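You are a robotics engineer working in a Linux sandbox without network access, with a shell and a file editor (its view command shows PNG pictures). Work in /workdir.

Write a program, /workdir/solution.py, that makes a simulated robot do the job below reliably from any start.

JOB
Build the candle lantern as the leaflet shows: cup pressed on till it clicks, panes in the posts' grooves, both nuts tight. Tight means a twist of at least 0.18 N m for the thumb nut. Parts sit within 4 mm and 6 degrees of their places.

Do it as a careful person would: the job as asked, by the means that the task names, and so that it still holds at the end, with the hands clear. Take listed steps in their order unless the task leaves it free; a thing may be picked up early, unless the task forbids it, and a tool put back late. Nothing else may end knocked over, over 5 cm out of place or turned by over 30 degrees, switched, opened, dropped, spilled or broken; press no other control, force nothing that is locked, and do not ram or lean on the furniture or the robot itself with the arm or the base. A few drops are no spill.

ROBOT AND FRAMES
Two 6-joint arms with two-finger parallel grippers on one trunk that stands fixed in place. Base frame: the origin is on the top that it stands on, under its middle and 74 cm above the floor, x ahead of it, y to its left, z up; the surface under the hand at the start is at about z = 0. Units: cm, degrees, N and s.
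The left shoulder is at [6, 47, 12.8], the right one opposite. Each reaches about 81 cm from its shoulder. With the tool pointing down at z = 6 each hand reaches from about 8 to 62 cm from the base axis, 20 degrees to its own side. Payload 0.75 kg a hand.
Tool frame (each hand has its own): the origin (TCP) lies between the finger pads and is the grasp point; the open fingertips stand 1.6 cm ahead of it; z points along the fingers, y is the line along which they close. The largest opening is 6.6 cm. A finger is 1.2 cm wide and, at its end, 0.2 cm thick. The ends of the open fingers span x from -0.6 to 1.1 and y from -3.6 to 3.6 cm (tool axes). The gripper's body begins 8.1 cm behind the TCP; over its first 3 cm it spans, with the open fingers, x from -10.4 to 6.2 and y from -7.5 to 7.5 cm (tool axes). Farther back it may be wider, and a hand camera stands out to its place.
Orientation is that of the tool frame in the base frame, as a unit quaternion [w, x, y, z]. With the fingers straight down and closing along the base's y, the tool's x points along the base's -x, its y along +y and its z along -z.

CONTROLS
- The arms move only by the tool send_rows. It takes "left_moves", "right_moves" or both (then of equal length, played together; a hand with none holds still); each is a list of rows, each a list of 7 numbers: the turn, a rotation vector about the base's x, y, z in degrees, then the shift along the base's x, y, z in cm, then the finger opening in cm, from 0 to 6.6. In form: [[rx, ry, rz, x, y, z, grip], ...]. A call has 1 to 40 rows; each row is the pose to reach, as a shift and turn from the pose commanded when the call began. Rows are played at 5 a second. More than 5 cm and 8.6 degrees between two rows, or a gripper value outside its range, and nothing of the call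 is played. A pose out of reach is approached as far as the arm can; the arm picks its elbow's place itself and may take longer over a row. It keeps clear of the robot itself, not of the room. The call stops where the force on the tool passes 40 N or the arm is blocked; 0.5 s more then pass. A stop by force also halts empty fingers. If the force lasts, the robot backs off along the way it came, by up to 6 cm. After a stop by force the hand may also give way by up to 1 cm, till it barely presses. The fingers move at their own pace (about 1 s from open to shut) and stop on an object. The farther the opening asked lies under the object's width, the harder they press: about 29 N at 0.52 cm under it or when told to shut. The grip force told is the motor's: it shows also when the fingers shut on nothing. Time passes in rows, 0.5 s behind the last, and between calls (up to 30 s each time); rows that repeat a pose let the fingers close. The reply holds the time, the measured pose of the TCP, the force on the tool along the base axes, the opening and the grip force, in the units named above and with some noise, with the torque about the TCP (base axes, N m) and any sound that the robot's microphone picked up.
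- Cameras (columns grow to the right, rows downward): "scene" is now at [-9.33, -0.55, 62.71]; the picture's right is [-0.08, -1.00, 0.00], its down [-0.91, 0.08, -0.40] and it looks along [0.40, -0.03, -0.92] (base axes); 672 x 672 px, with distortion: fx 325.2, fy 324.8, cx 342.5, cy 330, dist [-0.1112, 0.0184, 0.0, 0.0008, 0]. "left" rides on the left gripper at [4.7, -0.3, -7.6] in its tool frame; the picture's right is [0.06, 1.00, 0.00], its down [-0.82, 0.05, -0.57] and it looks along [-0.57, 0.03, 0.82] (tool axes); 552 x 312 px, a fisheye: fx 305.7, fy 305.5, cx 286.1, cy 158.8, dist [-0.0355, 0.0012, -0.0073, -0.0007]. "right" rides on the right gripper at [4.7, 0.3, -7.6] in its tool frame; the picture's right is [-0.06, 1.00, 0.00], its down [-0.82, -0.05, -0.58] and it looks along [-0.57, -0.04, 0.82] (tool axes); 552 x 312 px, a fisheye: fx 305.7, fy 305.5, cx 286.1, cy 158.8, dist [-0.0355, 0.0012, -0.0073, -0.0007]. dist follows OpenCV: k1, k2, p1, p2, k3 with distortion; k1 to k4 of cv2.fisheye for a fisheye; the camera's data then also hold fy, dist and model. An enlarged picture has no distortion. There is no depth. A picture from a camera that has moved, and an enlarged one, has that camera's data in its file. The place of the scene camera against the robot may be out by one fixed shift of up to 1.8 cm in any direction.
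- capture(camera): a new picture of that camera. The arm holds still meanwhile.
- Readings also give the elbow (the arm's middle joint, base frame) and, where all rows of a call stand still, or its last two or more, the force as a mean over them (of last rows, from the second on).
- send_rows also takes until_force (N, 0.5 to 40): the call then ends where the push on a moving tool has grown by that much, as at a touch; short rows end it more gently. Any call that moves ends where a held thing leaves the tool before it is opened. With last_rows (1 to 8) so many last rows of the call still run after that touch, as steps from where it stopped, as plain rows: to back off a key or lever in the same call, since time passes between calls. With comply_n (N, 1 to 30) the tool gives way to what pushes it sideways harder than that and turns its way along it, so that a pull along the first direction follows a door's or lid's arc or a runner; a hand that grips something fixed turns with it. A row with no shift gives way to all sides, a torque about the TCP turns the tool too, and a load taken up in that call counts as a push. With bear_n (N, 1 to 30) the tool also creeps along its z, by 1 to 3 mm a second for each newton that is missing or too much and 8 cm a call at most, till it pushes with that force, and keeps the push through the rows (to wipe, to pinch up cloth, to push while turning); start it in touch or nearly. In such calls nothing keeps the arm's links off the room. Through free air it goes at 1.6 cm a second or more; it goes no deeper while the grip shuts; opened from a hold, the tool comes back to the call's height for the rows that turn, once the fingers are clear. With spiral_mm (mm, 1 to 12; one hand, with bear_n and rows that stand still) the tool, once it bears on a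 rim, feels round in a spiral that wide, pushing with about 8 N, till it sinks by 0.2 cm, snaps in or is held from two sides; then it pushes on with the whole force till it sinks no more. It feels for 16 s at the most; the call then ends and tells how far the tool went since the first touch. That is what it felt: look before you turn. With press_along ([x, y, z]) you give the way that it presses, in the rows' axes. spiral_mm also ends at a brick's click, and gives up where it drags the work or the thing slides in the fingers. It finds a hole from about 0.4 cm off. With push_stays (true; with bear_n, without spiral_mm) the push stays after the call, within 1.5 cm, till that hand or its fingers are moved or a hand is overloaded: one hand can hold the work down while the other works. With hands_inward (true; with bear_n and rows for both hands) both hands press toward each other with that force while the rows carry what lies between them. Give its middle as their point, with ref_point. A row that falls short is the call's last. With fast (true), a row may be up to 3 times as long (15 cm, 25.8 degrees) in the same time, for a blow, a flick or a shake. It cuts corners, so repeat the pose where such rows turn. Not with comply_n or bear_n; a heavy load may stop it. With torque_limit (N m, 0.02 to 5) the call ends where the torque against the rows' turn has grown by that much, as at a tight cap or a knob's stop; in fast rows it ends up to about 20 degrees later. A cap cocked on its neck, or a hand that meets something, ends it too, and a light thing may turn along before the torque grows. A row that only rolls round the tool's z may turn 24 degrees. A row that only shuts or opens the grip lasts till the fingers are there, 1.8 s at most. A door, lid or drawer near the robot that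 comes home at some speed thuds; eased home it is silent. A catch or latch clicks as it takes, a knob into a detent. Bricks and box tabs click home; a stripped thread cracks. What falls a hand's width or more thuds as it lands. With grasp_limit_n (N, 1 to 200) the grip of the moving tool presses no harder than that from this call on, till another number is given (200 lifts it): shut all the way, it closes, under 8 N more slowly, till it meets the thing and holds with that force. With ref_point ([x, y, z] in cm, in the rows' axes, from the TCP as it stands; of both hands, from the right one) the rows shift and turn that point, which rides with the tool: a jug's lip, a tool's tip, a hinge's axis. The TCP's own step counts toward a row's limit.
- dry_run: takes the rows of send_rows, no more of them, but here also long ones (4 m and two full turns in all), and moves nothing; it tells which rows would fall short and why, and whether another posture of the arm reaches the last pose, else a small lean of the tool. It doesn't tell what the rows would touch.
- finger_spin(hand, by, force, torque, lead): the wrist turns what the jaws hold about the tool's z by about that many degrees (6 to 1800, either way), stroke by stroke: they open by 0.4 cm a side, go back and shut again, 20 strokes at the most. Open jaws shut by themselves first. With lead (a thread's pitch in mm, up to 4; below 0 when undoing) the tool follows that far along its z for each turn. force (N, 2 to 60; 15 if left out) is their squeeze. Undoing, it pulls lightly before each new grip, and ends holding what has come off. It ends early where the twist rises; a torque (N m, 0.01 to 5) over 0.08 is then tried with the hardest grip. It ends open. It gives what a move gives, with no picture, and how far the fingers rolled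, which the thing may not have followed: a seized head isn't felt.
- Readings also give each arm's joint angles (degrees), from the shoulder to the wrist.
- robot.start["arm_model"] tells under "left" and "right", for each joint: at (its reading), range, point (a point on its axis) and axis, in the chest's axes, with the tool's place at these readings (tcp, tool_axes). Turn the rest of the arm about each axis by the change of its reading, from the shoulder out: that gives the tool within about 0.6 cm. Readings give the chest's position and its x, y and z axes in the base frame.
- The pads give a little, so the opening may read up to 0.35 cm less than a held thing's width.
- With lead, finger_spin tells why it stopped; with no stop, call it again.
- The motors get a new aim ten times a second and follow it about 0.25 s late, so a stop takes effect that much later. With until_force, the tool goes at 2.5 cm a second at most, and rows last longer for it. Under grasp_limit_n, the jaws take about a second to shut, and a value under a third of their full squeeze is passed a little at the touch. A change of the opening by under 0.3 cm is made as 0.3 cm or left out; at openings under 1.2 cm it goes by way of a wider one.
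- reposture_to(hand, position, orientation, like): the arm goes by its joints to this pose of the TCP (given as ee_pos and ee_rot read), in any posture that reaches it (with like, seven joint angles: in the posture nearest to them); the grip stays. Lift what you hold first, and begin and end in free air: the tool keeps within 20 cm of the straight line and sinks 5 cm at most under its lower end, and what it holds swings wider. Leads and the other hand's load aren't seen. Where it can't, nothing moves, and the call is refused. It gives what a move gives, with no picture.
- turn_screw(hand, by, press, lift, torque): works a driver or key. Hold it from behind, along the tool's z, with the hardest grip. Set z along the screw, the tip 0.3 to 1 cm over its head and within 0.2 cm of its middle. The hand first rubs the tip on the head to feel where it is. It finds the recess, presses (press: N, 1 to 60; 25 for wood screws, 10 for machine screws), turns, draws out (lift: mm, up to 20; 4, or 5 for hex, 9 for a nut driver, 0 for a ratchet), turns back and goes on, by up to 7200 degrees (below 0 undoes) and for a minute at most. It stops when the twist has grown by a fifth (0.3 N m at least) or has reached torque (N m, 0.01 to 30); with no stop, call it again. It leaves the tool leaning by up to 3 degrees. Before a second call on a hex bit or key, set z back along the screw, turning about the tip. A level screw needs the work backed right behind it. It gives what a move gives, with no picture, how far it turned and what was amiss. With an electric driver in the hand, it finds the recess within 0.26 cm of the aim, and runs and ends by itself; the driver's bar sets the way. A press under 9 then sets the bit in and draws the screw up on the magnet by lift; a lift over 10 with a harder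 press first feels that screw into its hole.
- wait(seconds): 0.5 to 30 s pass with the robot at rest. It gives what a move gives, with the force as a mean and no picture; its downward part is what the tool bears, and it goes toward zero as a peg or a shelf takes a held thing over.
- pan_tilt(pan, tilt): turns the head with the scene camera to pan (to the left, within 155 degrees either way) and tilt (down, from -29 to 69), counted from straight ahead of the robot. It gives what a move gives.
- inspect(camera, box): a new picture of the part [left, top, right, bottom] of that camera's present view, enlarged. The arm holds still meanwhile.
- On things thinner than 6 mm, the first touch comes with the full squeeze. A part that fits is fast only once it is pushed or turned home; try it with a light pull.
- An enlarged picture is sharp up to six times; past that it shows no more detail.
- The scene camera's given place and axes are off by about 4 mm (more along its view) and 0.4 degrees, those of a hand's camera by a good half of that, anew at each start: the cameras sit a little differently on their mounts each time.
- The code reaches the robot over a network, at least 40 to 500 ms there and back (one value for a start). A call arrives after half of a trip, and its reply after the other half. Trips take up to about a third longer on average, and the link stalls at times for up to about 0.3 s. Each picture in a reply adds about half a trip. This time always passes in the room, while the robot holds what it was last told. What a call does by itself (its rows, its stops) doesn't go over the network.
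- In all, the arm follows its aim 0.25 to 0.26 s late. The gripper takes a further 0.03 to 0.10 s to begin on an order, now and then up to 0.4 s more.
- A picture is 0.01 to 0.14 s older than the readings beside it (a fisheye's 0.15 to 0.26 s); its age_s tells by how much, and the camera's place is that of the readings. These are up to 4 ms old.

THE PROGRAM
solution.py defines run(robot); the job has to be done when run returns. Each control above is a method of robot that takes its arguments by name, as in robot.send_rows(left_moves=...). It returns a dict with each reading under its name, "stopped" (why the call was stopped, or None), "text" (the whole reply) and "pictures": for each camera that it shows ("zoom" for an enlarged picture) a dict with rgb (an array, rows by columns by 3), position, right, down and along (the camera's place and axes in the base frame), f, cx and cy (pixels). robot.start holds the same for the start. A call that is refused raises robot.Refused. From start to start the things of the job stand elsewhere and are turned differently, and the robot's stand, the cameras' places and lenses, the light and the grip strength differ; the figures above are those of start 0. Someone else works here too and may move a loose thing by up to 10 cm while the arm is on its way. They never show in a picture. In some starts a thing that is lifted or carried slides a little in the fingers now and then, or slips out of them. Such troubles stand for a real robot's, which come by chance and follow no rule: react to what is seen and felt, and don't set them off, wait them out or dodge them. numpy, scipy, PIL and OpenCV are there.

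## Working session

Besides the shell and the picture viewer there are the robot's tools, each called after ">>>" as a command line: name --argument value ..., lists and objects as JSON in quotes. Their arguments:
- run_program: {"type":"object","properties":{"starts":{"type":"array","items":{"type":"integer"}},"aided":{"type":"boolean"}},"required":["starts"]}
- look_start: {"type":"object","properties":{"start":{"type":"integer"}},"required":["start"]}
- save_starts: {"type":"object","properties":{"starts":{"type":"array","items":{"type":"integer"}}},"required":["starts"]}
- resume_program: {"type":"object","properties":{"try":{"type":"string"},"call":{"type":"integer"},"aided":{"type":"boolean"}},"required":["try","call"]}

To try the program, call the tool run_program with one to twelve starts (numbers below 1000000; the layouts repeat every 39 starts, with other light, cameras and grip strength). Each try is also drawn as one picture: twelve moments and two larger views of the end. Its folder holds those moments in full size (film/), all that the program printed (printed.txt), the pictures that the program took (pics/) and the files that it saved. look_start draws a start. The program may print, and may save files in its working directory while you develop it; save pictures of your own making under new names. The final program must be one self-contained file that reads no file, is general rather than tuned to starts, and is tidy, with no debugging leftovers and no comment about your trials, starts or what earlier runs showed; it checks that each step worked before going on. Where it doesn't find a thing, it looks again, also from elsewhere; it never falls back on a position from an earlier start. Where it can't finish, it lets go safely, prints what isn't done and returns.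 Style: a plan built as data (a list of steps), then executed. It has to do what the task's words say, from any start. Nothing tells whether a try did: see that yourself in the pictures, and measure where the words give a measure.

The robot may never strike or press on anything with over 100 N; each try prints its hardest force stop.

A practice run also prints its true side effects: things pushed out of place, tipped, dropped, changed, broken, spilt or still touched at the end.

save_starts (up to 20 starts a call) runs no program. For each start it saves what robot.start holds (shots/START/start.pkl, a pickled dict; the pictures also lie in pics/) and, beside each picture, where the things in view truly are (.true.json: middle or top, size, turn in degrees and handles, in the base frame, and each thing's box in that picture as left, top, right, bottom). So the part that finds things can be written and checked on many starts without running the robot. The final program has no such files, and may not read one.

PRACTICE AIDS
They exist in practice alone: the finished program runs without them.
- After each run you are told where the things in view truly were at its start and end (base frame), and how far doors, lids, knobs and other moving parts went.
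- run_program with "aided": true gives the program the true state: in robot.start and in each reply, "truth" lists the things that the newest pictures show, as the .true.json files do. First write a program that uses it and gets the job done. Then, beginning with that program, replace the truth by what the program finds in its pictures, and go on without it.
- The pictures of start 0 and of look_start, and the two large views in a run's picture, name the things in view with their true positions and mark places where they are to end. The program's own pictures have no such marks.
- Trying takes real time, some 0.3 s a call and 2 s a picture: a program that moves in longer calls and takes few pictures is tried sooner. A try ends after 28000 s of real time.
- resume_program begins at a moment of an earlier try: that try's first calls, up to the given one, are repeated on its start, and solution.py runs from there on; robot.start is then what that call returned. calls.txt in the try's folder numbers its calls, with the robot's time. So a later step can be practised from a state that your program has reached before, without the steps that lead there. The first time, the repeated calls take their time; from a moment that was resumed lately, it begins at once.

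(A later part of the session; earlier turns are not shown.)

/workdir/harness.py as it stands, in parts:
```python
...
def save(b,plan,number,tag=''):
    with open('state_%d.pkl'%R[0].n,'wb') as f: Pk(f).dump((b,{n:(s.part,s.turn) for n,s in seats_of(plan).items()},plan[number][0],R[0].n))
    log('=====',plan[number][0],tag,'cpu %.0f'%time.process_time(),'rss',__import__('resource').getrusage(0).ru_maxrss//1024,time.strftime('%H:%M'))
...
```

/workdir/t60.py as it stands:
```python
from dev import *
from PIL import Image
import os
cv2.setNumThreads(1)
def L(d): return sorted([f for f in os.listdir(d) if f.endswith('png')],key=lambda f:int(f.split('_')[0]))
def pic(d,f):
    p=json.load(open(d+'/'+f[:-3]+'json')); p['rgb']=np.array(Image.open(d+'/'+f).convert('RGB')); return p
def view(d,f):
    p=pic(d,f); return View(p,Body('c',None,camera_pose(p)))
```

```bash
cd /workdir && python3 - <<'E'
from t60 import *
from PIL import ImageDraw
d='runs/095_start228/pics'; fs=[f for f in L(d) if 731<=int(f.split('_')[0])<=778]
W=Image.new('RGB',(500*4,400*4))
for k,f in enumerate(fs):
    i=Image.open(d+'/'+f); i.thumbnail((500,400)); 
    if i.size[0]<500 and i.size[1]<400: i=i.resize((400,400))
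    ImageDraw.Draw(i).text((4,4),f,fill=(255,255,0)); W.paste(i,(500*(k%4),400*(k//4)))
W.save('o.jpg',quality=88)
E
cat src/f_arm.py | sed -n 70,242p
```

```text
        """The hand and the forearm, each a shape and a pose, as the robot reckons them to keep its arms apart."""
        return [(hand_shape(3.0), self.linkage.told(joints)), (self.limbs[1].shape, self.linkage.limb_poses(joints)[1])]

    def aims(self, path):
        """Aims that lead the joints along a path: they go to the middle of the joints' play, then ahead of the joints."""
        at, aims = self.joints, []
        self.way = np.zeros(6)
        for joints in (at, *path):
            self.way, at = (self.way + (joints - at) / 0.06).clip(-1, 1), joints
            aims.append(joints + self.play.lead(self.way))
        return aims

    def rows(self, aims, openings=None):
        origin = self.linkage.told(self.aim)
        return [[*np.roll(offset(self.linkage.told(aim), origin), 3).tolist(), opening]
                for aim, opening in zip(aims, openings or [self.opening] * len(aims))]

    def line(self, goal, start=None):
        """Joint angles along the straight way to goal, or None where a part of it is out of reach."""
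        start = self.hand.pose if start is None else start
        step = offset(goal, start)
        count = int(max(length(step[:3]) / 1.5, length(step[3:]) / 5)) + 1
        path = [self.linkage.solve(moved(start, step * k / count), self.linkage.STRETCH + 0.8)
                for k in range(1, count + 1)]
        return None if any(joints is None for joints in path) else path


def spread(paths, stride):
    """Paths that are played together ({arm: postures}) in steps of stride cm at most, without their starts."""
    dense = {arm: [] for arm in paths}
    for legs in zip(*map(pairwise, paths.values())):
        count = max(arm.linkage.rows_for(*leg, stride) for arm, leg in zip(paths, legs))
        for arm, leg in zip(paths, legs):
            dense[arm] += list(np.linspace(*leg, count + 1)[1:])
    return dense


class Rig:
    """The robot's controls, with both arms kept track of."""

    def __init__(self, robot):
        self.robot = robot
        self.left, self.right = self.arms = [Arm(robot.start, side) for side in ("left", "right")]
        self.heard = ""
        self.hemmed = False  # whether the robot held the last move back, to keep its arms apart

    def bodies(self):
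        return [body for arm in self.arms for body in (arm.hand, *arm.limbs)]

    def note(self, reply):
        for arm in self.arms:
            arm.note(reply)
        self.heard += "".join(line for line in reply["text"].splitlines() if line.startswith("heard"))
        return reply

    def send(self, aims, openings=None, **options):
        """Give the arms their aims ({arm: joint angles}), one a row."""
        moves = {arm.side + "_moves": arm.rows(path, openings) for arm, path in aims.items()}
        reply = self.note(self.robot.send_rows(**moves, **options))
        self.hemmed = "other arm" in reply["text"]
        for arm, path in aims.items():
            arm.aim = path[-1]
            if reply["stopped"] or "out of reach" in reply["text"]:
                arm.aim, arm.way = arm.joints, np.zeros(6)
        return reply["stopped"]

    def drive(self, paths, stride=3.0, **options):
        """Lead arms together along their paths, at about stride cm a row; gives why they stopped, if they did."""
        paths = spread({arm: [arm.joints, *path] for arm, path in paths.items()}, stride)
        total = max(map(len, paths.values()))
        for first in range(0, total, 28):
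            legs = {arm: [arm.joints, *path[first:first + 28]] for arm, path in paths.items()}
            aims = spread({arm: [arm.aim, *arm.aims(leg[1:])] for arm, leg in legs.items()}, 4.1)
            rest = 2 * (first + 28 >= total)
            stopped = self.send({arm: path + path[-1:] * rest for arm, path in aims.items()}, **options)
            if stopped or self.hemmed:
                return stopped or "the other arm"
            for arm, leg in legs.items():
                arm.play.learn(arm.way, leg[-1] - arm.joints, length(leg[-1] - leg[0]))
        return None

    def travel(self, paths, stride=3.0):
        if self.drive(paths, stride):
            raise Trouble("a move was cut short")

    def withdraw(self, arm, path):
        """Take an arm along a short path; close to the other arm, without the lead that would first take it closer."""
        if self.drive({arm: path}, 0.8) and self.hemmed:
            self.send({arm: [arm.aim + joints - arm.joints for joints in path]})

    def grip(self, arms, opening, **options):
        for arm in arms:
            arm.opening = opening
        self.drive({arm: [arm.joints] for arm in arms}, **options)

    def ease(self, arm):
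        """Take the aims to the middle of the joints' play, so that the arm neither pushes nor drifts when shaken."""
        self.drive({arm: [arm.joints]})

    def roll(self, arm, moves, **options):
        """Roll the tool and work the fingers, and leave the other joints be; moves are (turn, opening), one a row."""
        turns, openings = zip(*moves)
        arm.opening = openings[-1]
        return self.send({arm: [arm.aim + turn * np.eye(6)[5] for turn in np.cumsum(turns)]}, openings, **options)

    def push(self, arm, joints, force):
        """From a posture in touch with something, push straight down on it with about a force."""
        lead = arm.linkage.give(joints, -force * Z)
        aim = joints + arm.play.lead((lead * Linkage.STIFFNESS).clip(-1, 1)) + lead
        return self.send({arm: spread({arm: [arm.aim, aim]}, 0.5)[arm] + [aim] * 3})

    def bear(self, arm, goal, force, stride):
        """Lead the tool straight to goal while it pushes with about a force."""
        path = arm.line(goal)
        if path is None:
            raise Trouble(f"the {arm.side} hand does not reach")
        self.lean(arm, path, force, stride)

    def lean(self, arm, path, force, stride):
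        """Lead an arm through postures while its tool pushes with about a force."""
        aims = [aim + arm.linkage.give(joints, force) for aim, joints in zip(arm.aims(path)[1:], path)]
        aims = spread({arm: [arm.aim, *aims]}, stride)[arm] + aims[-1:] * 2
        if any(self.send({arm: aims[first:first + 40]}) for first in range(0, len(aims), 40)):
            raise Trouble("a push was cut short")

    def rub(self, arm, goal, radius, force):
        """Lead the tool twice round a small circle about goal, while it bears down with about a force."""
        circle = ring(radius, 0, sides=12)
        path = [arm.linkage.solve(shifted(goal, shift), 60) for shift in (*circle, *circle[::-1], 0 * Z)]
        if any(joints is None for joints in path):
            raise Trouble(f"the {arm.side} hand does not reach")
        self.lean(arm, path, -force * Z, 1.0)

    def slide(self, arm, goal, stride=1.5):
        """Take the tool straight to goal."""
        path = arm.line(goal)
        if path is None:
            raise Trouble(f"the {arm.side} hand does not reach")
        self.travel({arm: path}, stride)

    def nudge(self, arm, goal, point, shift):
        """Shift a point of the tool, and take back a part of the tool's turn from goal."""
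        at = arm.hand.pose @ pose(point)
        turn = offset(goal, at)[3:]
        roll = (turn @ at[:3, 2]) * at[:3, 2]
        turn = turn * (length(turn - roll) > 0.5) + roll * (length(turn - roll) <= 0.5) * (length(roll) > 0.12)
        self.slide(arm, moved(at, np.r_[shift, 0.6 * turn]) @ pose(-np.asarray(point)))

    def settle(self, arm, goal, point=(0, 0, 0), within=0.08, tries=6):
        """Correct until a point of the tool is where it belongs at goal."""
        for _ in range(tries):
            miss = apply(goal, point) - apply(arm.hand.pose, point)
            if length(miss * [1, 1, 0.4]) < within:
                break
            self.nudge(arm, goal, point, miss)

    def creep(self, arm, goal, point=(0, 0, 0), step=0.3, push=7.0, way=-Z):
        """Go along way to goal in small steps, or till the resistance has grown by push; gives the way left."""
        free, bands, stalls, touched = [], arm.play.bands, 0, False
        while True:
            before = apply(arm.hand.pose, point)
            miss = apply(goal, point) - before
            left = miss @ way
            if left < 0.1 or stalls > push / 3 or (touched and free and -arm.force @ way > np.median(free) + push):
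                arm.play.bands = bands
                return left
            ahead = np.clip(left, 0.15, step)
            self.nudge(arm, goal, point, (stalls == 0) * 0.8 * (miss - left * way) + ahead * way)
            stalls = 0 if (apply(arm.hand.pose, point) - before) @ way > 0.45 * ahead else stalls + 1
            touched = bool(stalls or (touched and free and -arm.force @ way > np.median(free) + 3))
            if not touched:
                free.append(-arm.force @ way)
                bands = arm.play.bands
```

View /workdir/o.jpg

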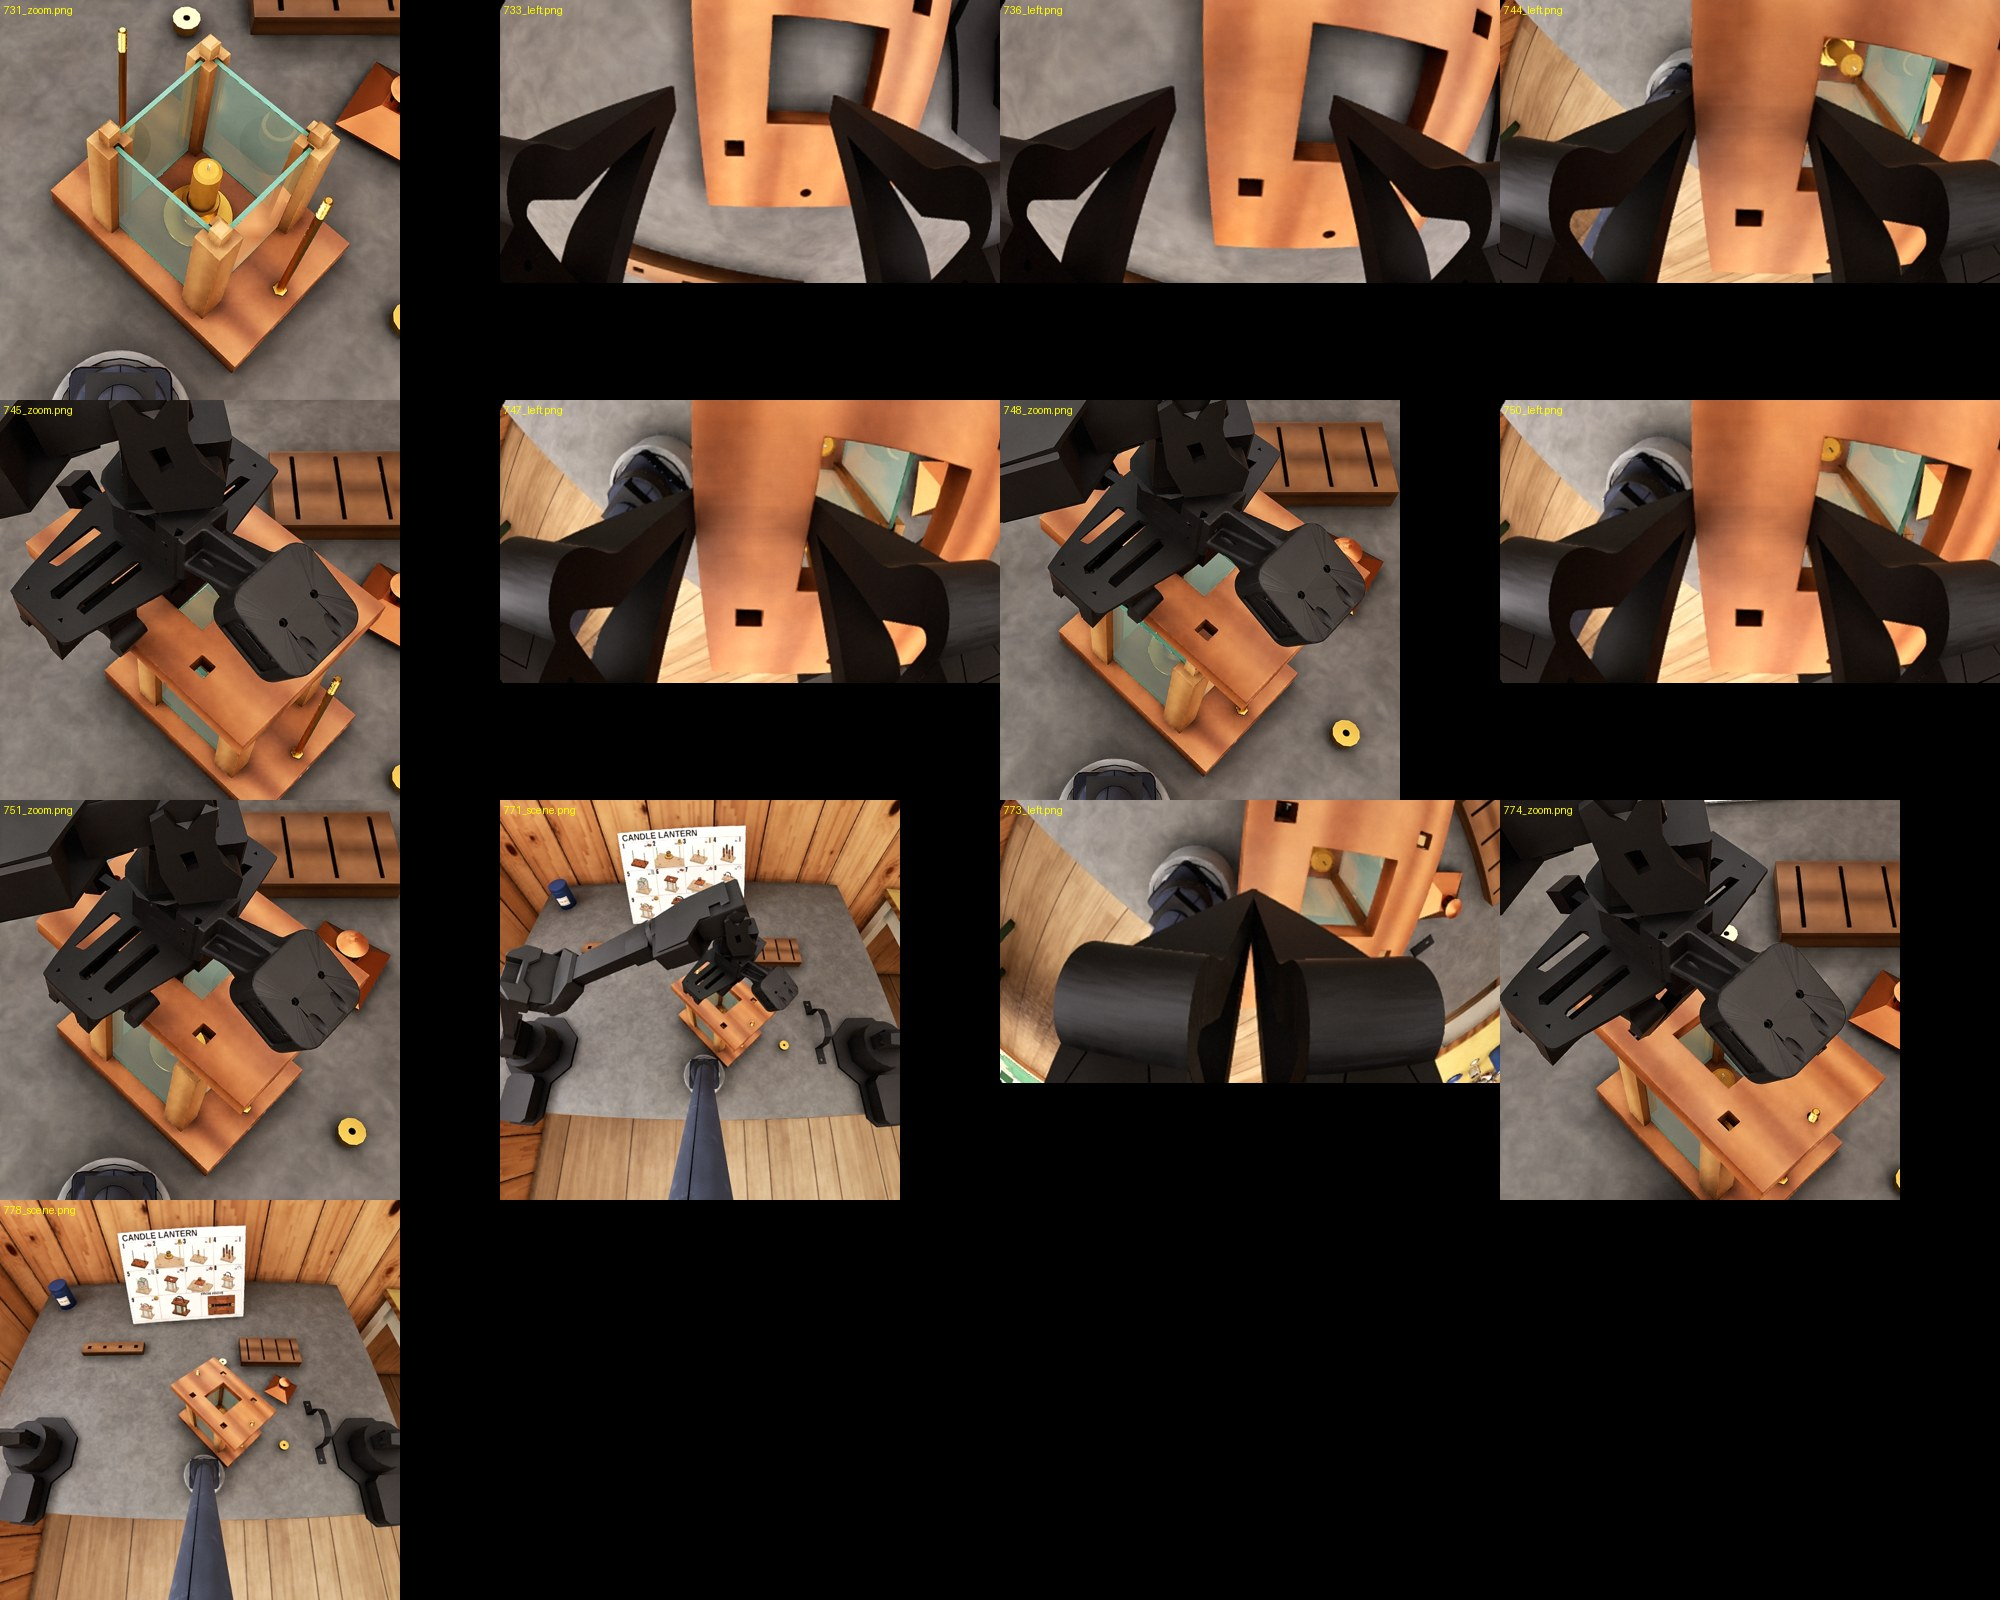

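```bash
cd /workdir && cmp solution.py final_095.py && echo same_as_095 && wc -l solution.py && python3 -m py_compile solution.py && echo compiles && grep -nE "open\(|pickle|truth|np\.load|imread|imwrite|log\(|spy\(" solution.py | head -20; ls runs | tail -20
```

```text
same_as_095
3168 solution.py
compiles
092_start220
092_start221
092_start246
093_start168
094_start178
094_start210
094_start219
094_start220
095_start222
095_start223
095_start224
095_start225
095_start226
095_start227
095_start228
095_start229
095_start230
095_start231
095_start232
095_start254
```

```bash
cd /workdir && grep -nE "^(def|class) |^    def " solution.py | sed -n 1,260p
```

```text
22:def rot(vector):
27:def turn_of(matrix):
32:def pose(place=(0, 0, 0), axes=np.eye(3)):
38:def flat(x, y, yaw=0.0, z=0.0):
43:def inv(frame):
47:def apply(frame, points):
51:def shifted(frame, shift):
55:def yaw_of(frame):
59:def lean_of(frame):
63:def wrap(angle, period=360.0):
67:def length(vector):
71:def unit(vector):
75:def offset(goal, frame):
80:def moved(frame, step):
85:def straight(start, end, stride):
92:def hand_down(heading, tilt=0.0):
99:def oblong(half_x, half_y, z, x=0.0, y=0.0):
103:def ring(radius, z, x=0.0, y=0.0, sides=20):
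108:class Shape:
111:    def __init__(self):
117:    def line(self, start, end, normal, other=None, outline=False, weight=1.0):
122:    def loop(self, points, normal=Z, weight=1.0):
127:    def block(self, low, high, weights=(1.0, 1.0, 1.0), solid=True):
149:    def box(self, half_x, half_y, bottom, top, x=0.0, y=0.0, **options):
152:    def round(self, radius, bottom, top, x=0.0, y=0.0, sides=20, **options):
155:    def hides(self, points, eye, margin=-0.03):
171:    def cloud(self):
181:    def bounds(self):
187:    def block_around(self):
192:    def planes(self):
195:    def distances(self, points):
199:    def distance(self, points):
206:    def filling(self):
216:def gap(shape, frame, other, other_frame):
225:class Body:
228:    def __init__(self, name, shape=None, local=np.eye(4), parent=None):
232:    def pose(self):
236:    def pose(self, value):
240:    def place(self):
243:    def attach(self, parent):
248:    def rides_on(self, other):
269:def base_shape():
279:def frame_shape():
290:def post_shape(grooves=True):
306:def pane_shape():
312:def cup_shape():
318:def candle_shape():
323:def hood_shape():
330:def strap_shape():
344:def nut_shape():
349:def rack_shape(half_x, half_y, height):
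353:def lantern_shape():
358:def leaflet_shape():
362:def finger_outline():
373:def hand_shape(opening):
385:def limb_shape(half, span):
389:def pedestal_shape():
394:def mast_shape(head):
403:class Kind:
406:    def __init__(self, name, shape, period, width=0.0, points=(), every=15, depth=0.0, tint="warm",
423:    def grips(self, tilt, lying=False):
428:    def width_in(self, grip):
431:    def resting(self, axes):
435:    def clear_of(self, tool, spare=0.8):
459:class Part(Body):
460:    def __init__(self, kind, frame=np.eye(4), rack=None):
467:    def fallen(self):
473:def camera_pose(picture):
478:class Lens:
479:    def __init__(self, picture):
486:    def project(self, points):
503:    def rays(self, pixels):
515:class View:
518:    def __init__(self, picture, camera, movers=()):
525:    def project(self, points):
528:    def inside(self, pixels, margin=3):
531:    def on_level(self, pixels, z):
537:    def read(self, layer, points):
542:    def shows(self, points, screens=()):
547:    def cover(self, bodies, glass=False):
558:    def tint(self, name, screens):
571:    def patches(self, layer):
578:    def hidden(self, points, bodies):
585:    def samples(self, body, screens, spacing=5.0):
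601:    def normals(self, points, directions):
607:    def profiles(self, pixels, normals, reach):
618:    def edge_maps(self, blur):
633:    def edge_scores(self, pixels, normals, blur):
644:class Loose:
647:    def __init__(self, body, shift=0.0, turn=0.0, pivot=(0, 0, 0), axes=np.eye(3), doubt=None):
653:    def frame(self):
656:    def step(self, amount):
659:    def strain(self):
664:    def undo(self):
668:class Trace:
671:    def __init__(self, view, body, screens, spacing=5.0):
675:    def locate(self):
680:    def flow(self, loose):
692:    def match(self, reach, width):
704:class Fit:
707:    def __init__(self, views, bodies, loose, screens=()):
712:    def traces(self, spacing=5.0):
716:    def state(self):
719:    def restore(self, state):
723:    def step(self, amount):
727:    def refine(self, widths=(4, 3, 2, 1.5, 1, 1), traces=None):
747:    def quality(self, *bodies):
752:    def search(self, tries=3000, keep=5):
805:def quaternion_pose(place, quaternion):
809:class Linkage:
816:    def __init__(self, start, side):
834:    def chain(self, joints):
846:    def told(self, joints):
850:    def limb_poses(self, joints):
856:    def rows_for(self, start, end, stride):
861:    def jacobian(self, joints):
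865:    def give(self, joints, force):
869:    def real(self, joints, errors=None):
877:    def sensitivity(self, joints):
881:    def expect(self, joints):
891:    def learn(self, joints, seen, doubt):
900:    def joints_told(self, goal, stretch=None):
915:    def allowed(self, joints, spare=4.0):
919:    def solve(self, goal, stretch=STRETCH):
931:    def stretch(self, points):
940:    def span(self, joints):
943:    def sharpen(self, joints, reported):
950:    def read(self, reply, side):
957:class Trouble(Exception):
961:class Setback(Exception):
965:class Play:
971:    def __init__(self):
975:    def lead(self, way):
978:    def learn(self, way, short, travel):
990:class Arm:
993:    def __init__(self, start, side):
1005:    def note(self, reply):
1012:    def stand(self, joints):
1018:    def failures(self, tool):
1021:    def guarded(self, joints):
1025:    def aims(self, path):
1034:    def rows(self, aims, openings=None):
1039:    def line(self, goal, start=None):
1049:def spread(paths, stride):
1059:class Rig:
1062:    def __init__(self, robot):
1068:    def bodies(self):
1071:    def note(self, reply):
1077:    def send(self, aims, openings=None, **options):
1088:    def drive(self, paths, stride=3.0, **options):
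1103:    def travel(self, paths, stride=3.0):
1107:    def withdraw(self, arm, path):
1112:    def grip(self, arms, opening, **options):
1117:    def ease(self, arm):
1121:    def roll(self, arm, moves, **options):
1127:    def push(self, arm, joints, force):
1133:    def bear(self, arm, goal, force, stride):
1140:    def lean(self, arm, path, force, stride):
1147:    def rub(self, arm, goal, radius, force):
1155:    def slide(self, arm, goal, stride=1.5):
1162:    def nudge(self, arm, goal, point, shift):
1170:    def settle(self, arm, goal, point=(0, 0, 0), within=0.08, tries=6):
1178:    def creep(self, arm, goal, point=(0, 0, 0), step=0.3, push=7.0, way=-Z):
1199:def box_around(shape, frame):
1204:class Space:
1207:    def __init__(self, arm, things, opening=None, sag=0.0):
1216:    def distance(self, shape, frame, skip=False):
1221:    def clearance(self, joints, table=True):
1234:    def open_between(self, start, end, margin):
1240:    def column(self, joints, way):
1252:    def way_out(self, joints):
1260:    def span(self, path):
1264:    def stopover(self, start, target, random):
1276:    def route(self, goal):
1297:    def straighten(self, path, margin):
1309:def on_table(body, shift, turn):
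1314:def outline_points(bodies):
1318:class Sight:
1323:    def __init__(self, rig, things):
1330:    def view(self, arm=None, points=None):
1347:    def turn_head(self, pan, tilt):
1351:    def screens(self):
1354:    def measure(self, arm, views, bodies, loose, least=GOOD, rest=0.0):
1372:    def likeliest(self, views, bodies, places, loosen):
1380:    def find_fingers(self, arm, views):
1386:    def find_table(self, view):
1399:    def over_table(self, places, margin=0.0):
1402:    def in_reach(self, places):
1405:    def guesses(self, view, bodies, lean, count=14):
1444:    def find(self, arm, view, bodies, leans):
1473:    def still_there(self, view, bodies):
1482:    def find_head(self, anchors):
1490:    def find_grooves(self, view, post):
1500:    def find_top(self, view, nut):
1510:def anyhow(part, shift, turn):
1515:class Hunt:
1518:    def __init__(self, sight, views, part):
1535:    def lowest(self, axes):
1538:    def seeds(self, view, layer, count=25000):
1554:    def fill(self, middles, axes):
1558:    def outline(self, middles, axes, blur):
1569:    def distinct(self, middles, axes, scores, count):
1581:    def poses(self):
1596:    def find(self, arm, sighted):
1618:def bearing_of(arm, place):
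1623:class Workshop:
1626:    def __init__(self, robot):
1636:    def parts(self, *kinds):
1640:    def missing(self, *kinds):
1644:    def family(self, part):
1647:    def forget(self, part):
1651:    def doubt(self, part):
1657:    def distrust(self, part):
1665:    def other(self, arm):
1668:    def arm_by(self, thing):
1671:    def glazier(self):
1675:    def space(self, arm, without=(), also=(), **options):
1678:    def go(self, arm, joints, stride=3.5):
1683:    def park(self, *arms):
1688:    def wake(self):
1701:    def survey(self):
1714:    def look_for(self, arm, view, *kinds):
1720:    def look_round(self):
1728:    def search(self, *kinds):
1741:    def peer(self, target, roll):
1753:    def hunt(self, part):
1773:    def viewpoints(self, arm, target, rolls, tilts=(10, 25, 40, 55)):
1785:    def calibrate(self):
1814:class Way:
1817:    def __init__(self, cost, part, arm, grip, goal):
1821:def cheapest(ways):
1825:class Mover(Workshop):
1827:    def grip_cost(self, space, kind, tool, rise, easy=Linkage.STRETCH):
1844:    def way(self, part, goal, rise=2.5, tilts=LEANS):
1866:    def takes(self, arm, part, frame, site):
1872:    def gets_at(self, part, also=()):
1878:    def lift_for(self, part):
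1883:    def spot(self, arm, part, shift):
1896:    def hover(self, arm, tools):
1903:    def pick(self, way):
1923:    def close_on(self, arm, part, grip):
1937:    def in_hand(self, arm, slack=1.0):
1944:    def sunk(self, part):
1948:    def look_in_hand(self, arm):
1965:    def bring(self, arm, goal):
1982:    def lower(self, arm, goal):
1994:    def release(self, arm, parent=None):
2003:    def put_down(self, arm, goal):
2010:    def spot_for(self, arm):
2020:    def grip_anew(self, arm):
2035:    def free_spots(self, part, arm, keep_out=()):
2053:    def shift(self, part, arm, keep_out=()):
2071:    def look_at_base(self, arm):
2076:    def carry_base(self, carry):
2107:class Carry:
2112:    def __init__(self, shop, site, side, turn, lift, turning):
2123:    def options(cls, shop, site):
2131:    def tool(self, arm, base_pose, hold=None):
2136:    def in_the_way(self):
2146:    def tracks(self, arm, without):
```

```bash
cd /workdir && ls runs | grep -E "start(22[2-9]|23[0-2]|254)$"; for s in 222 223 224 225 226 227 228 229 230 231 232 254; do echo "== $s"; cat runs/095_start$s/printed.txt | tail -12; done; ls runs/095_start222
```

```text
095_start222
095_start223
095_start224
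095_start225
095_start226
095_start227
095_start228
095_start229
095_start230
095_start231
095_start232
095_start254
== 222
slide pane 1 in: the hood is not where it was
put the top frame on: a move was cut short
set nut 1 on its rod: a move was cut short
the lantern is built
== 223
the lantern is built
== 224
run nut 2 down: the nut 2 does not turn freely
the lantern is built
== 225
the lantern is built
== 226
slide pane 3 in: the pane or the base is not where it should be
the lantern is built
== 227
run nut 2 down: the nut 2 does not turn freely
the lantern is built
== 228
put the top frame on: no base is to be seen
put the top frame on: no base is to be seen
put the top frame on: no hand gets at the frame
put the top frame on: no base is to be seen
put the top frame on: no hand gets at the frame
put the top frame on: there is no way to move the nut
put the top frame on: no hand gets at the frame
put the top frame on: no base is to be seen
put the top frame on: there is no way to move the nut
put the top frame on: no base is to be seen
put the top frame on: no base is to be seen
not done: put the top frame on; put the hood in; put the strap on; check the top; set nut 1 on its rod; set nut 2 on its rod; run nut 1 down; run nut 2 down; check the nuts; tighten the nuts; check the lantern
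== 229
the lantern is built
== 230
the lantern is built
== 231
set nut 1 on its rod: the nut is not where it was
the lantern is built
== 232
slide pane 1 in: the hood is not where it was
put the strap on: a corner of the strap has caught
the lantern is built
== 254
set nut 1 on its rod: the nut is not where it was
the lantern is built
calls.txt
film
film.png
pics
printed.txt
solution.py
```

```bash
cd /workdir && sed -n 1623,2075p solution.py
```

```text
class Workshop:
    """The robot, and what it knows of the table."""

    def __init__(self, robot):
        self.rig = Rig(robot)
        self.left, self.right = self.arms = self.rig.arms
        self.things = [*self.rig.bodies(), *[arm.pedestal for arm in self.arms]]
        self.sight = Sight(self.rig, self.things)
        self.things.append(Body("mast", mast_shape(self.sight.head.place)))
        self.kit = [Part(kind) for kind in LARGE + SMALL]
        self.kit += [Part(*item, rack) for rack in self.kit for item in rack.kind.stock]
        self.deck, self.base, self.post_rack, self.pane_rack = self.kit[:4]

    def parts(self, *kinds):
        """The parts whose places are known."""
        return [part for part in self.kit if part in self.things and (part.kind in kinds or not kinds)]

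    def missing(self, *kinds):
        return [part for part in self.kit
                if part not in self.things and part.parent is None and (part.kind in kinds or not kinds)]

    def family(self, part):
        return [part, *[other for other in self.kit if other is not part and other.rides_on(part)]]

    def forget(self, part):
        part.lost = True
        self.things[:] = [thing for thing in self.things if not thing.rides_on(part)]

    def doubt(self, part):
        """Have a part hunted for that does not lie as it seemed to."""
        self.forget(part)
        part.attach(None)
        part.home, part.askew = None, True

    def distrust(self, part):
        """Note that a part is not where it seems; if that goes on, it is looked for anew and at last hunted for."""
        part.misses += 1
        if part.lost and (part.rack or part.fallen() or part.misses > 2):
            self.doubt(part)
        elif part.misses > 1 and part.parent is None:
            self.forget(part)

    def other(self, arm):
        return self.right if arm is self.left else self.left

    def arm_by(self, thing):
        return min(self.arms, key=lambda arm: length(thing.place - arm.linkage.shoulder))

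    def glazier(self):
        """The arm by the pane rack, which also does most of the steps after the panes."""
        return self.arm_by(self.pane_rack)

    def space(self, arm, without=(), also=(), **options):
        return Space(arm, [thing for thing in (*self.things, *also) if thing not in without], **options)

    def go(self, arm, joints, stride=3.5):
        if joints is None:
            raise Trouble(f"the {arm.side} hand does not reach")
        self.rig.travel({arm: self.space(arm).route(joints)}, stride)

    def park(self, *arms):
        for arm in arms or self.arms:
            if np.abs(arm.joints - PARKED).max() > 4:
                self.go(arm, PARKED)

    def wake(self):
        """Take the hands up and aside, learn where their cameras sit, and turn the head to the table."""
        paths = {}
        for arm in self.arms:
            foot, outward = arm.linkage.shoulder * [1, 1, 0], (arm.hand.place - arm.linkage.shoulder) * [1, 1, 0]
            raised = arm.linkage.solve(pose(foot + outward * min(1, 41 / length(outward)) + 31 * Z, arm.hand.pose[:3, :3]))
            paths[arm] = [arm.joints if raised is None else raised, PARKED]
        self.rig.travel(paths, 3.0)
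        for arm in self.arms:
            self.sight.find_fingers(arm, [View(self.rig.robot.start["pictures"][arm.side], arm.camera),
                                          self.sight.view(arm)])
        self.sight.turn_head(0, 62)

    def survey(self):
        view = self.sight.view()
        if self.sight.table is None:
            self.sight.find_table(view)
        self.look_for(None, view, *LARGE)
        if self.sight.find_head(self.parts(*LARGE)) < self.sight.GOOD:
            raise Trouble("the large parts are not where they seemed")
        self.look_for(None, view)
        posts = self.parts(CORNER_POST)
        view = self.sight.view(None, outline_points(posts or [self.base]))
        for post in posts:
            self.sight.find_grooves(view, post)

    def look_for(self, arm, view, *kinds):
        for part in self.missing(*kinds):
            leans = part.kind.leans if part.lost else (0,)
            if not part.rack and not part.askew and self.sight.find(arm, view, self.family(part), leans):
                self.things += self.family(part)

    def look_round(self):
        """Check that the things stand where they stood, and look for those that do not."""
        view = self.sight.view()
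        for part in self.parts():
            if part.parent is None and not self.sight.still_there(view, self.family(part)):
                self.forget(part)
        self.look_for(None, view)

    def search(self, *kinds):
        """Look for missing parts: with the head, then with each hand's camera from above."""
        if self.missing(*kinds):
            self.park()
            self.look_round()
        for x, y in ((50, -20), (30, -42), (50, -42), (20, -14), (50, 28), (48, 6), (22, 22)):
            if self.missing(*kinds):
                arm = self.left if y > 0 else self.right
                self.park(self.other(arm))
                for joints in self.viewpoints(arm, np.array([x, y, 0.0]), [0], (-15, 0, 15, 30)):
                    self.go(arm, joints)
                    self.look_for(arm, self.sight.view(arm))

    def peer(self, target, roll):
        """Point the camera of the nearest arm that can at a place; gives that arm and its picture."""
        for arm in sorted(self.arms, key=lambda arm: length(target - arm.linkage.shoulder)):
            self.park(self.other(arm))
            arm.opening = WIDE
            for joints in self.viewpoints(arm, target, (roll, -roll, roll / 2), (25, 10, 40, -5, 55)):
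                self.go(arm, joints)
                view, known = self.sight.view(arm), sorted(self.parts(), key=lambda part: length(part.place - target))
                self.sight.measure(arm, [view], known[:8], [], least=0.0, rest=0.45)
                return arm, view
        raise Trouble("no hand gets a look at a fallen part")

    def hunt(self, part):
        """Look round the place where a part was lost, till two looks from different sides agree on how it lies."""
        last_place, middle = part.place * [1, 1, 0], part.shape.bounds[0]
        self.park()
        hints = [apply(frame, middle) for frame in Hunt(self.sight, [self.sight.view()], part).poses()[:2]]
        for target in (*hints, last_place):
            self.park()
            overview, sighted = self.sight.view(None, target + oblong(13, 13, 2)), []
            for roll in (0, 70, -70, 20):
                arm, view = self.peer(target, roll)
                if not Hunt(self.sight, [view, overview], part).find(arm, sighted):
                    break
                target, before = apply(part.pose, middle), target
                if sighted and length(target - before) < 0.8:
                    self.things.append(part)
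                    part.askew = True
                    return
                sighted = [part.pose]
        part.pose, part.askew = pose(last_place), False

    def viewpoints(self, arm, target, rolls, tilts=(10, 25, 40, 55)):
        """Postures from which the arm's camera looks at a point, one for each roll of the tool."""
        space, bearing = self.space(arm), bearing_of(arm, target)
        for roll in rolls:
            for tilt, distance in product(tilts, (32, 36, 40)):
                axes = hand_down(bearing, tilt) @ rot(roll * Z)
                place = target - axes @ (distance * np.array([-0.45, 0, 0.89]) + arm.mount[:3, 3])
                joints = arm.linkage.solve(pose(place, axes))
                if place[2] > 16 and space.clearance(joints) >= FAR - 0.5:
                    yield joints
                    break

    def calibrate(self):
        """Learn the errors of both arms by looking, from several sides, at large things whose poses are known."""
        for arm in self.arms:
            self.park(self.other(arm))
            anchors = sorted(self.parts(BASE, TOP_FRAME, PANE_RACK), key=lambda part: (
                part is not self.base, length(part.place - arm.linkage.shoulder)))
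            looks = 0
            for anchor, rolls in zip(anchors, ((0, -80, 80, 160), (0, 90))):
                for joints in self.viewpoints(arm, anchor.place + 3 * Z, rolls):
                    self.go(arm, joints)
                    looks += bool(self.sight.measure(arm, [self.sight.view(arm)], [anchor], [on_table(anchor, 0.05, 0.1)]))
            if looks < 4:
                raise Trouble(f"the {arm.side} camera does not see the parts where the head saw them")
        shift = np.mean([arm.linkage.errors[10:13] for arm in self.arms], 0) * [1, 1, 0]
        for body in (self.sight.head, *[thing for thing in self.things if thing.name == "leaflet"], *self.kit):
            if body.parent is None:
                body.pose = shifted(body.pose, -shift)
        for arm in self.arms:
            arm.linkage.errors[10:13] -= shift
            arm.stand(arm.joints)


# ---------------------------------------------------------------- moving parts about

TILTS = (0, 15, -15, 30, -30, 42)
LEANS = (0, 6, -6, 12, -12)
LANTERN = lantern_shape()


class Way:
    """How a part gets somewhere: by which arm, with which pose of the tool on it, and to which pose."""

    def __init__(self, cost, part, arm, grip, goal):
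        self.cost, self.part, self.arm, self.grip, self.goal = cost, part, arm, grip, goal


def cheapest(ways):
    return min((way for way in ways if way and way.cost < np.inf), key=lambda way: way.cost, default=None)


class Mover(Workshop):

    def grip_cost(self, space, kind, tool, rise, easy=Linkage.STRETCH):
        """How awkward it is to have the tool at a part, and to come and go there; infinite where it cannot be."""
        postures = []
        if apply(tool, space.hand.cloud)[:, 2].min() < 0.1:
            return np.inf
        for frame in (tool, kind.clear_of(tool), shifted(tool, rise * Z)):
            postures.append(space.linkage.solve(frame))
            if postures[-1] is None or abs(postures[-1][5] - postures[0][5]) > 45:
                return np.inf
        clearance = min(space.clearance(joints, table=False) for joints in postures)
        if clearance < 0.2:
            return np.inf
        cramped = max(0, 12.5 - length((apply(tool, space.hand.cloud) - space.linkage.shoulder)[:, :2]).min())
        failures = space.arm.failures(tool)
        strain = max(0, max(map(space.linkage.span, postures)) - easy)
        return 1 / clearance + (postures[0][5] / 180)**2 + (postures[0][3] / 45)**2 + cramped / 2 + 5 * strain + failures

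    def way(self, part, goal, rise=2.5, tilts=LEANS):
        """The best way to take a part from where it stands to goal, turned any way that looks the same."""
        kind, ways = part.kind, []
        for arm in self.arms:
            space, costs = self.space(arm, [part, *self.rig.bodies()], opening=kind.opening), {}

            def cost(tool, *terms):
                key = (np.round(tool, 2) + 0.0).tobytes(), *terms
                if key not in costs:
                    costs[key] = self.grip_cost(space, kind, tool, *terms)
                return costs[key]

            for tilt in tilts:
                for grip in kind.grips(tilt):
                    taking = cost(part.pose @ grip, self.lift_for(part), Linkage.STRETCH - 0.7) + (tilt / 20)**2
                    for turn in np.arange(0, 360, kind.period) if taking < np.inf else ():
                        turned = goal @ flat(0, 0, turn)
                        ways.append(Way(taking + cost(turned @ grip, rise), part, arm, grip, turned))
                if any(way.arm is arm and way.cost < 3.5 for way in ways):
                    break
        return cheapest(ways)

    def takes(self, arm, part, frame, site):
        """Whether an arm could take a part at this pose from straight above, with the lantern built at a site."""
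        space = self.space(arm, [part, *self.rig.bodies(), *self.family(self.base)],
                           [Body("lantern", LANTERN, site)], opening=part.kind.opening)
        return any(self.grip_cost(space, part.kind, frame @ grip, 2.5) < 1.5 for grip in part.kind.grips(0))

    def gets_at(self, part, also=()):
        """Whether some hand can take a part where it stands, also among further things."""
        spaces = [self.space(arm, [part, *self.rig.bodies()], also, opening=part.kind.opening) for arm in self.arms]
        return any(self.grip_cost(space, part.kind, part.pose @ grip, 2.5) < np.inf
                   for tilt in TILTS for space in spaces for grip in part.kind.grips(tilt))

    def lift_for(self, part):
        return 3.5 if part.rack or part.parent else 2.5

    # ------------------------------------------------------------ taking and letting go

    def spot(self, arm, part, shift):
        """Look with an arm's camera at a part that stands in a rack or on the table, or lies askew."""
        views, bodies, loose = [self.sight.view(arm)], [part], [on_table(part, shift, 4 * shift)]
        if part.parent:
            bodies, loose = [part, part.parent], [Loose(part, 0.05, 1.0), on_table(part.parent, shift / 2, shift)]
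        elif part.askew:
            views, loose = [*views, self.sight.view(None, outline_points([part]))], [anyhow(part, shift, 4 * shift)]
        if not self.sight.measure(arm, views, bodies, loose):
            self.distrust(part)
            raise Trouble(f"the {part.name} is not where it was")
        if part.kind is CORNER_POST and part.parent and self.sight.find_grooves(views[0], part):
            raise Trouble("the post's grooves face another way")

    def hover(self, arm, tools):
        """Go to the first of these poses that is in reach and clear of things."""
        self.park(self.other(arm))
        space = self.space(arm)
        postures = [arm.linkage.solve(tool, Linkage.STRETCH + 0.4) for tool in tools]
        self.go(arm, next((joints for joints in postures if space.clearance(joints) > 0.5), postures[-1]))

    def pick(self, way):
        part, arm, grip = way.part, way.arm, way.grip
        kind, rig = part.kind, self.rig
        arm.opening = kind.opening
        self.hover(arm, [kind.clear_of(part.pose @ grip, spare) for spare in (4.5, 3.0, 1.8, 0.8)])
        self.spot(arm, part, 0.6)
        arm.failed.append(part.pose @ grip)
        rig.slide(arm, kind.clear_of(part.pose @ grip, 0.5))
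        rig.settle(arm, kind.clear_of(part.pose @ grip, 0.5), within=0.15)
        may_be_over = kind is NUT and part.lost and part.parent is None and not part.fallen()
        if may_be_over and self.sight.find_top(self.sight.view(arm), part):
            raise Trouble("the nut lies upside down")
        self.spot(arm, part, 0.15)
        tool = part.pose @ grip
        rig.slide(arm, tool @ pose(-0.8 * Z), 1.0)
        if rig.creep(arm, tool, step=0.4, way=tool[:3, 2]) > 0.4:
            raise Trouble(f"the fingers do not get round the {part.name}")
        rig.settle(arm, tool, within=0.1)
        self.close_on(arm, part, grip)

    def close_on(self, arm, part, grip):
        """Shut the fingers on a part, and lift it."""
        kind, rig = part.kind, self.rig
        rig.grip([arm], 0.0)
        if not kind.width_in(grip) * 0.7 - 0.12 < arm.width < kind.width_in(grip) + 0.3:
            raise Trouble(f"the fingers missed the {part.name}")
        del arm.failed[-1:]
        lift, held_at = self.lift_for(part), pose(kind.point)
        slack = offset(inv(arm.hand.pose) @ part.pose @ grip @ held_at, held_at) * [1, 0, 1, 0, 1, 0]
        part.grip, part.home, part.askew, part.misses = grip, (part.parent, part.local), False, 0
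        part.parent, arm.held = arm.hand, part
        part.local = moved(held_at, slack) @ inv(held_at) @ inv(grip)
        rig.slide(arm, shifted(arm.hand.pose, lift * Z), 0.8)

    def in_hand(self, arm, slack=1.0):
        """The held part, as loose as the fingers leave it; their pads keep a pane flat."""
        part = arm.held
        pivot, across = apply(inv(part.local), part.kind.point), min(slack, 0.6) if part.kind is GLASS else slack
        return Loose(part, (0.15 * slack, 0.04 * across, 0.15 * slack), (0.4 * across, 1.5 * slack, 0.4 * across), pivot,
                     arm.hand.pose[:3, :3])

    def sunk(self, part):
        """How far a held part has slid down from where it was gripped."""
        return (apply(inv(part.local), part.kind.point) - apply(part.grip, part.kind.point))[2]

    def look_in_hand(self, arm):
        """Find how the held part lies in the fingers, where it may have slid down, swung or sagged."""
        part, pivot = arm.held, pose(arm.held.kind.point)
        points, first, down = outline_points([part]), part.local, -part.pose[2, :3]
        views = [self.sight.view(arm), self.sight.view(None, np.r_[points, points - part.kind.overlap * Z])]
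        places = [first @ pose(drop * down) for drop in np.arange(0, part.kind.overlap, 0.9) - self.sunk(part)]
        quality = self.sight.likeliest(views, [part], places, lambda: self.in_hand(arm, 2.5))
        best = part.local
        for swing in [angle * side * axis for angle in (9, 18) for axis in (Y, X * 0.7) for side in (1, -1)]:
            if quality > 0.66:
                break
            places = [pivot @ pose(axes=rot(swing)) @ inv(pivot) @ best @ pose(drop * down) for drop in (0, 1.2, -1.2)]
            quality = self.sight.likeliest(views, [part], [part.local, *places], lambda: self.in_hand(arm, 2.5))
        if quality < 0.4:
            part.local = first
            raise Trouble(f"the {part.name} is not to be seen in the fingers")

    def bring(self, arm, goal):
        """Take the held part near a goal, with room under it in case it slides, and look how it lies."""
        part, sag = arm.held, arm.held.kind.overlap - self.sunk(arm.held) - 0.8
        self.park(self.other(arm))
        inward = unit((arm.linkage.shoulder - goal[:3, 3]) * [1, 1, 0])
        for room in (max(sag, 1.5), 0.0):
            space = self.space(arm, sag=room)
            postures = (arm.linkage.solve(shifted(goal, aside * inward + rise * Z) @ inv(part.local))
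                        for aside in range(0, 21, 4) for rise in (room + 1.5, room + 0.5, room / 2, 0.0))
            try:
                route = space.route(next(joints for joints in postures if space.clearance(joints) > 1.2))
            except (Trouble, StopIteration):
                continue
            self.rig.travel({arm: route}, 3.5)
            break
        self.look_in_hand(arm)

    def lower(self, arm, goal):
        """Bring the held part down at goal till it rests there."""
        part = arm.held

        def tool(height):
            return shifted(goal, height * Z) @ inv(part.local)

        self.bring(arm, shifted(goal, 3.5 * Z))
        self.hover(arm, [tool(3.5), tool(2.5)])
        self.rig.creep(arm, tool(0.8), part.local[:3, 3], 1.0)
        self.rig.creep(arm, tool(-1.0), part.local[:3, 3], 0.25)

    def release(self, arm, parent=None):
        """Open the fingers, and draw them back off the part."""
        part, tool, spare = arm.held, arm.hand.pose, 0.8 + max(0, -self.sunk(arm.held))
        part.attach(parent)
        arm.held = None
        self.rig.grip([arm], part.kind.opening)
        self.rig.settle(arm, tool, within=0.3)
        self.rig.slide(arm, part.kind.clear_of(tool, spare), 1.0)

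    def put_down(self, arm, goal):
        part = arm.held
        self.lower(arm, goal)
        self.release(arm)
        part.pose = shifted(goal, (part.place - goal[:3, 3]) * [1, 1, 0])
        self.spot(arm, part, 0.4)

    def spot_for(self, arm):
        """A pose on the table at which an arm can stand what it holds."""
        part, space = arm.held, self.space(arm, [arm.held])
        for spot in self.free_spots(part, arm):
            for turn in range(0, 360, max(90, part.kind.period)):
                goal = spot @ flat(0, 0, turn) @ part.kind.resting(np.eye(3))
                if all(self.grip_cost(space, part.kind, goal @ grip, 3.5) < 3 for grip in (part.grip, inv(part.local))):
                    return goal
        raise Trouble(f"there is no room to put the {part.name} down")

    def grip_anew(self, arm):
        """Stand the held part on the table, and slide the eased fingers back to where they had gripped it."""
        part, rig = arm.held, self.rig
        self.lower(arm, self.spot_for(arm))
        tool = part.pose @ part.grip
        rig.grip([arm], 0.0, grasp_limit_n=1.5)
        try:
            rig.creep(arm, tool, step=0.4)
        finally:
            rig.grip([arm], 0.0, grasp_limit_n=200)
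        part.local = inv(part.grip)
        rig.slide(arm, shifted(arm.hand.pose, 2.5 * Z), 0.8)

    # ------------------------------------------------------------ making room

    def free_spots(self, part, arm, keep_out=()):
        """Poses on the table where a part is in nobody's way and within an arm's easy reach, nearest first."""
        middle = 0.44 * self.other(self.glazier()).pedestal.place + 0.56 * self.glazier().pedestal.place + 10 * X
        places = np.mgrid[8:52:2.0, -50:50:2.0, 0:1].reshape(3, -1).T
        reach = arm.linkage.stretch(places + (part.kind.height + 4) * Z)
        easy = (reach < 57.5) & (length((places - arm.linkage.shoulder)[:, :2]) > 24)
        crowding = (17 + part.shape.bounds[1][0] / 1.5 - length(places - middle)).clip(0)
        costs = length(places - part.place) + 8 * crowding + 3 * (reach - 53).clip(0)
        others = [(thing.shape.block_around if isinstance(thing, Part) else thing.shape, thing.pose)
                  for thing in self.things if thing not in (part, *self.rig.bodies())]
        others += [(BASE.shape.block_around, frame) for frame in keep_out]
        for place in places[easy][np.argsort(costs[easy])]:
            for turn in [0] if part.kind.round else (0, 45, 90, 135):
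                frame = flat(*place[:2], yaw_of(part.pose) + turn)
                if self.sight.over_table(place, 8) and all(gap(part.shape.block_around, frame, *other) > 2.9
                                                           for other in others):
                    yield frame

    def shift(self, part, arm, keep_out=()):
        """Move a part to a free spot at which an arm can take it; keep_out are poses that the base will pass."""
        ways, tried = [], []
        for goal in self.free_spots(part, arm, keep_out):
            if (all(length(goal[:3, 3] - place) > 3.5 for place in tried)
                    and self.takes(arm, part, goal, keep_out[-1] if keep_out else self.base.pose)):
                tried.append(goal[:3, 3])
                ways.append(self.way(part, goal, tilts=TILTS))
                if len(tried) == 20 or (cheapest(ways) and cheapest(ways).cost < 2 + len(tried) / 3):
                    break
        way = cheapest(ways)
        if not way:
            raise Trouble(f"there is no way to move the {part.name}")
        self.pick(way)
        self.put_down(way.arm, way.goal)

    # ------------------------------------------------------------ moving the base

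    def look_at_base(self, arm):
        views = [self.sight.view(None, outline_points([self.base]))] + ([self.sight.view(arm)] if arm else [])
        if not self.sight.measure(arm, views, self.family(self.base), [on_table(self.base, 0.4, 1.5)]):
            raise Trouble("the base is not where it should be")
```

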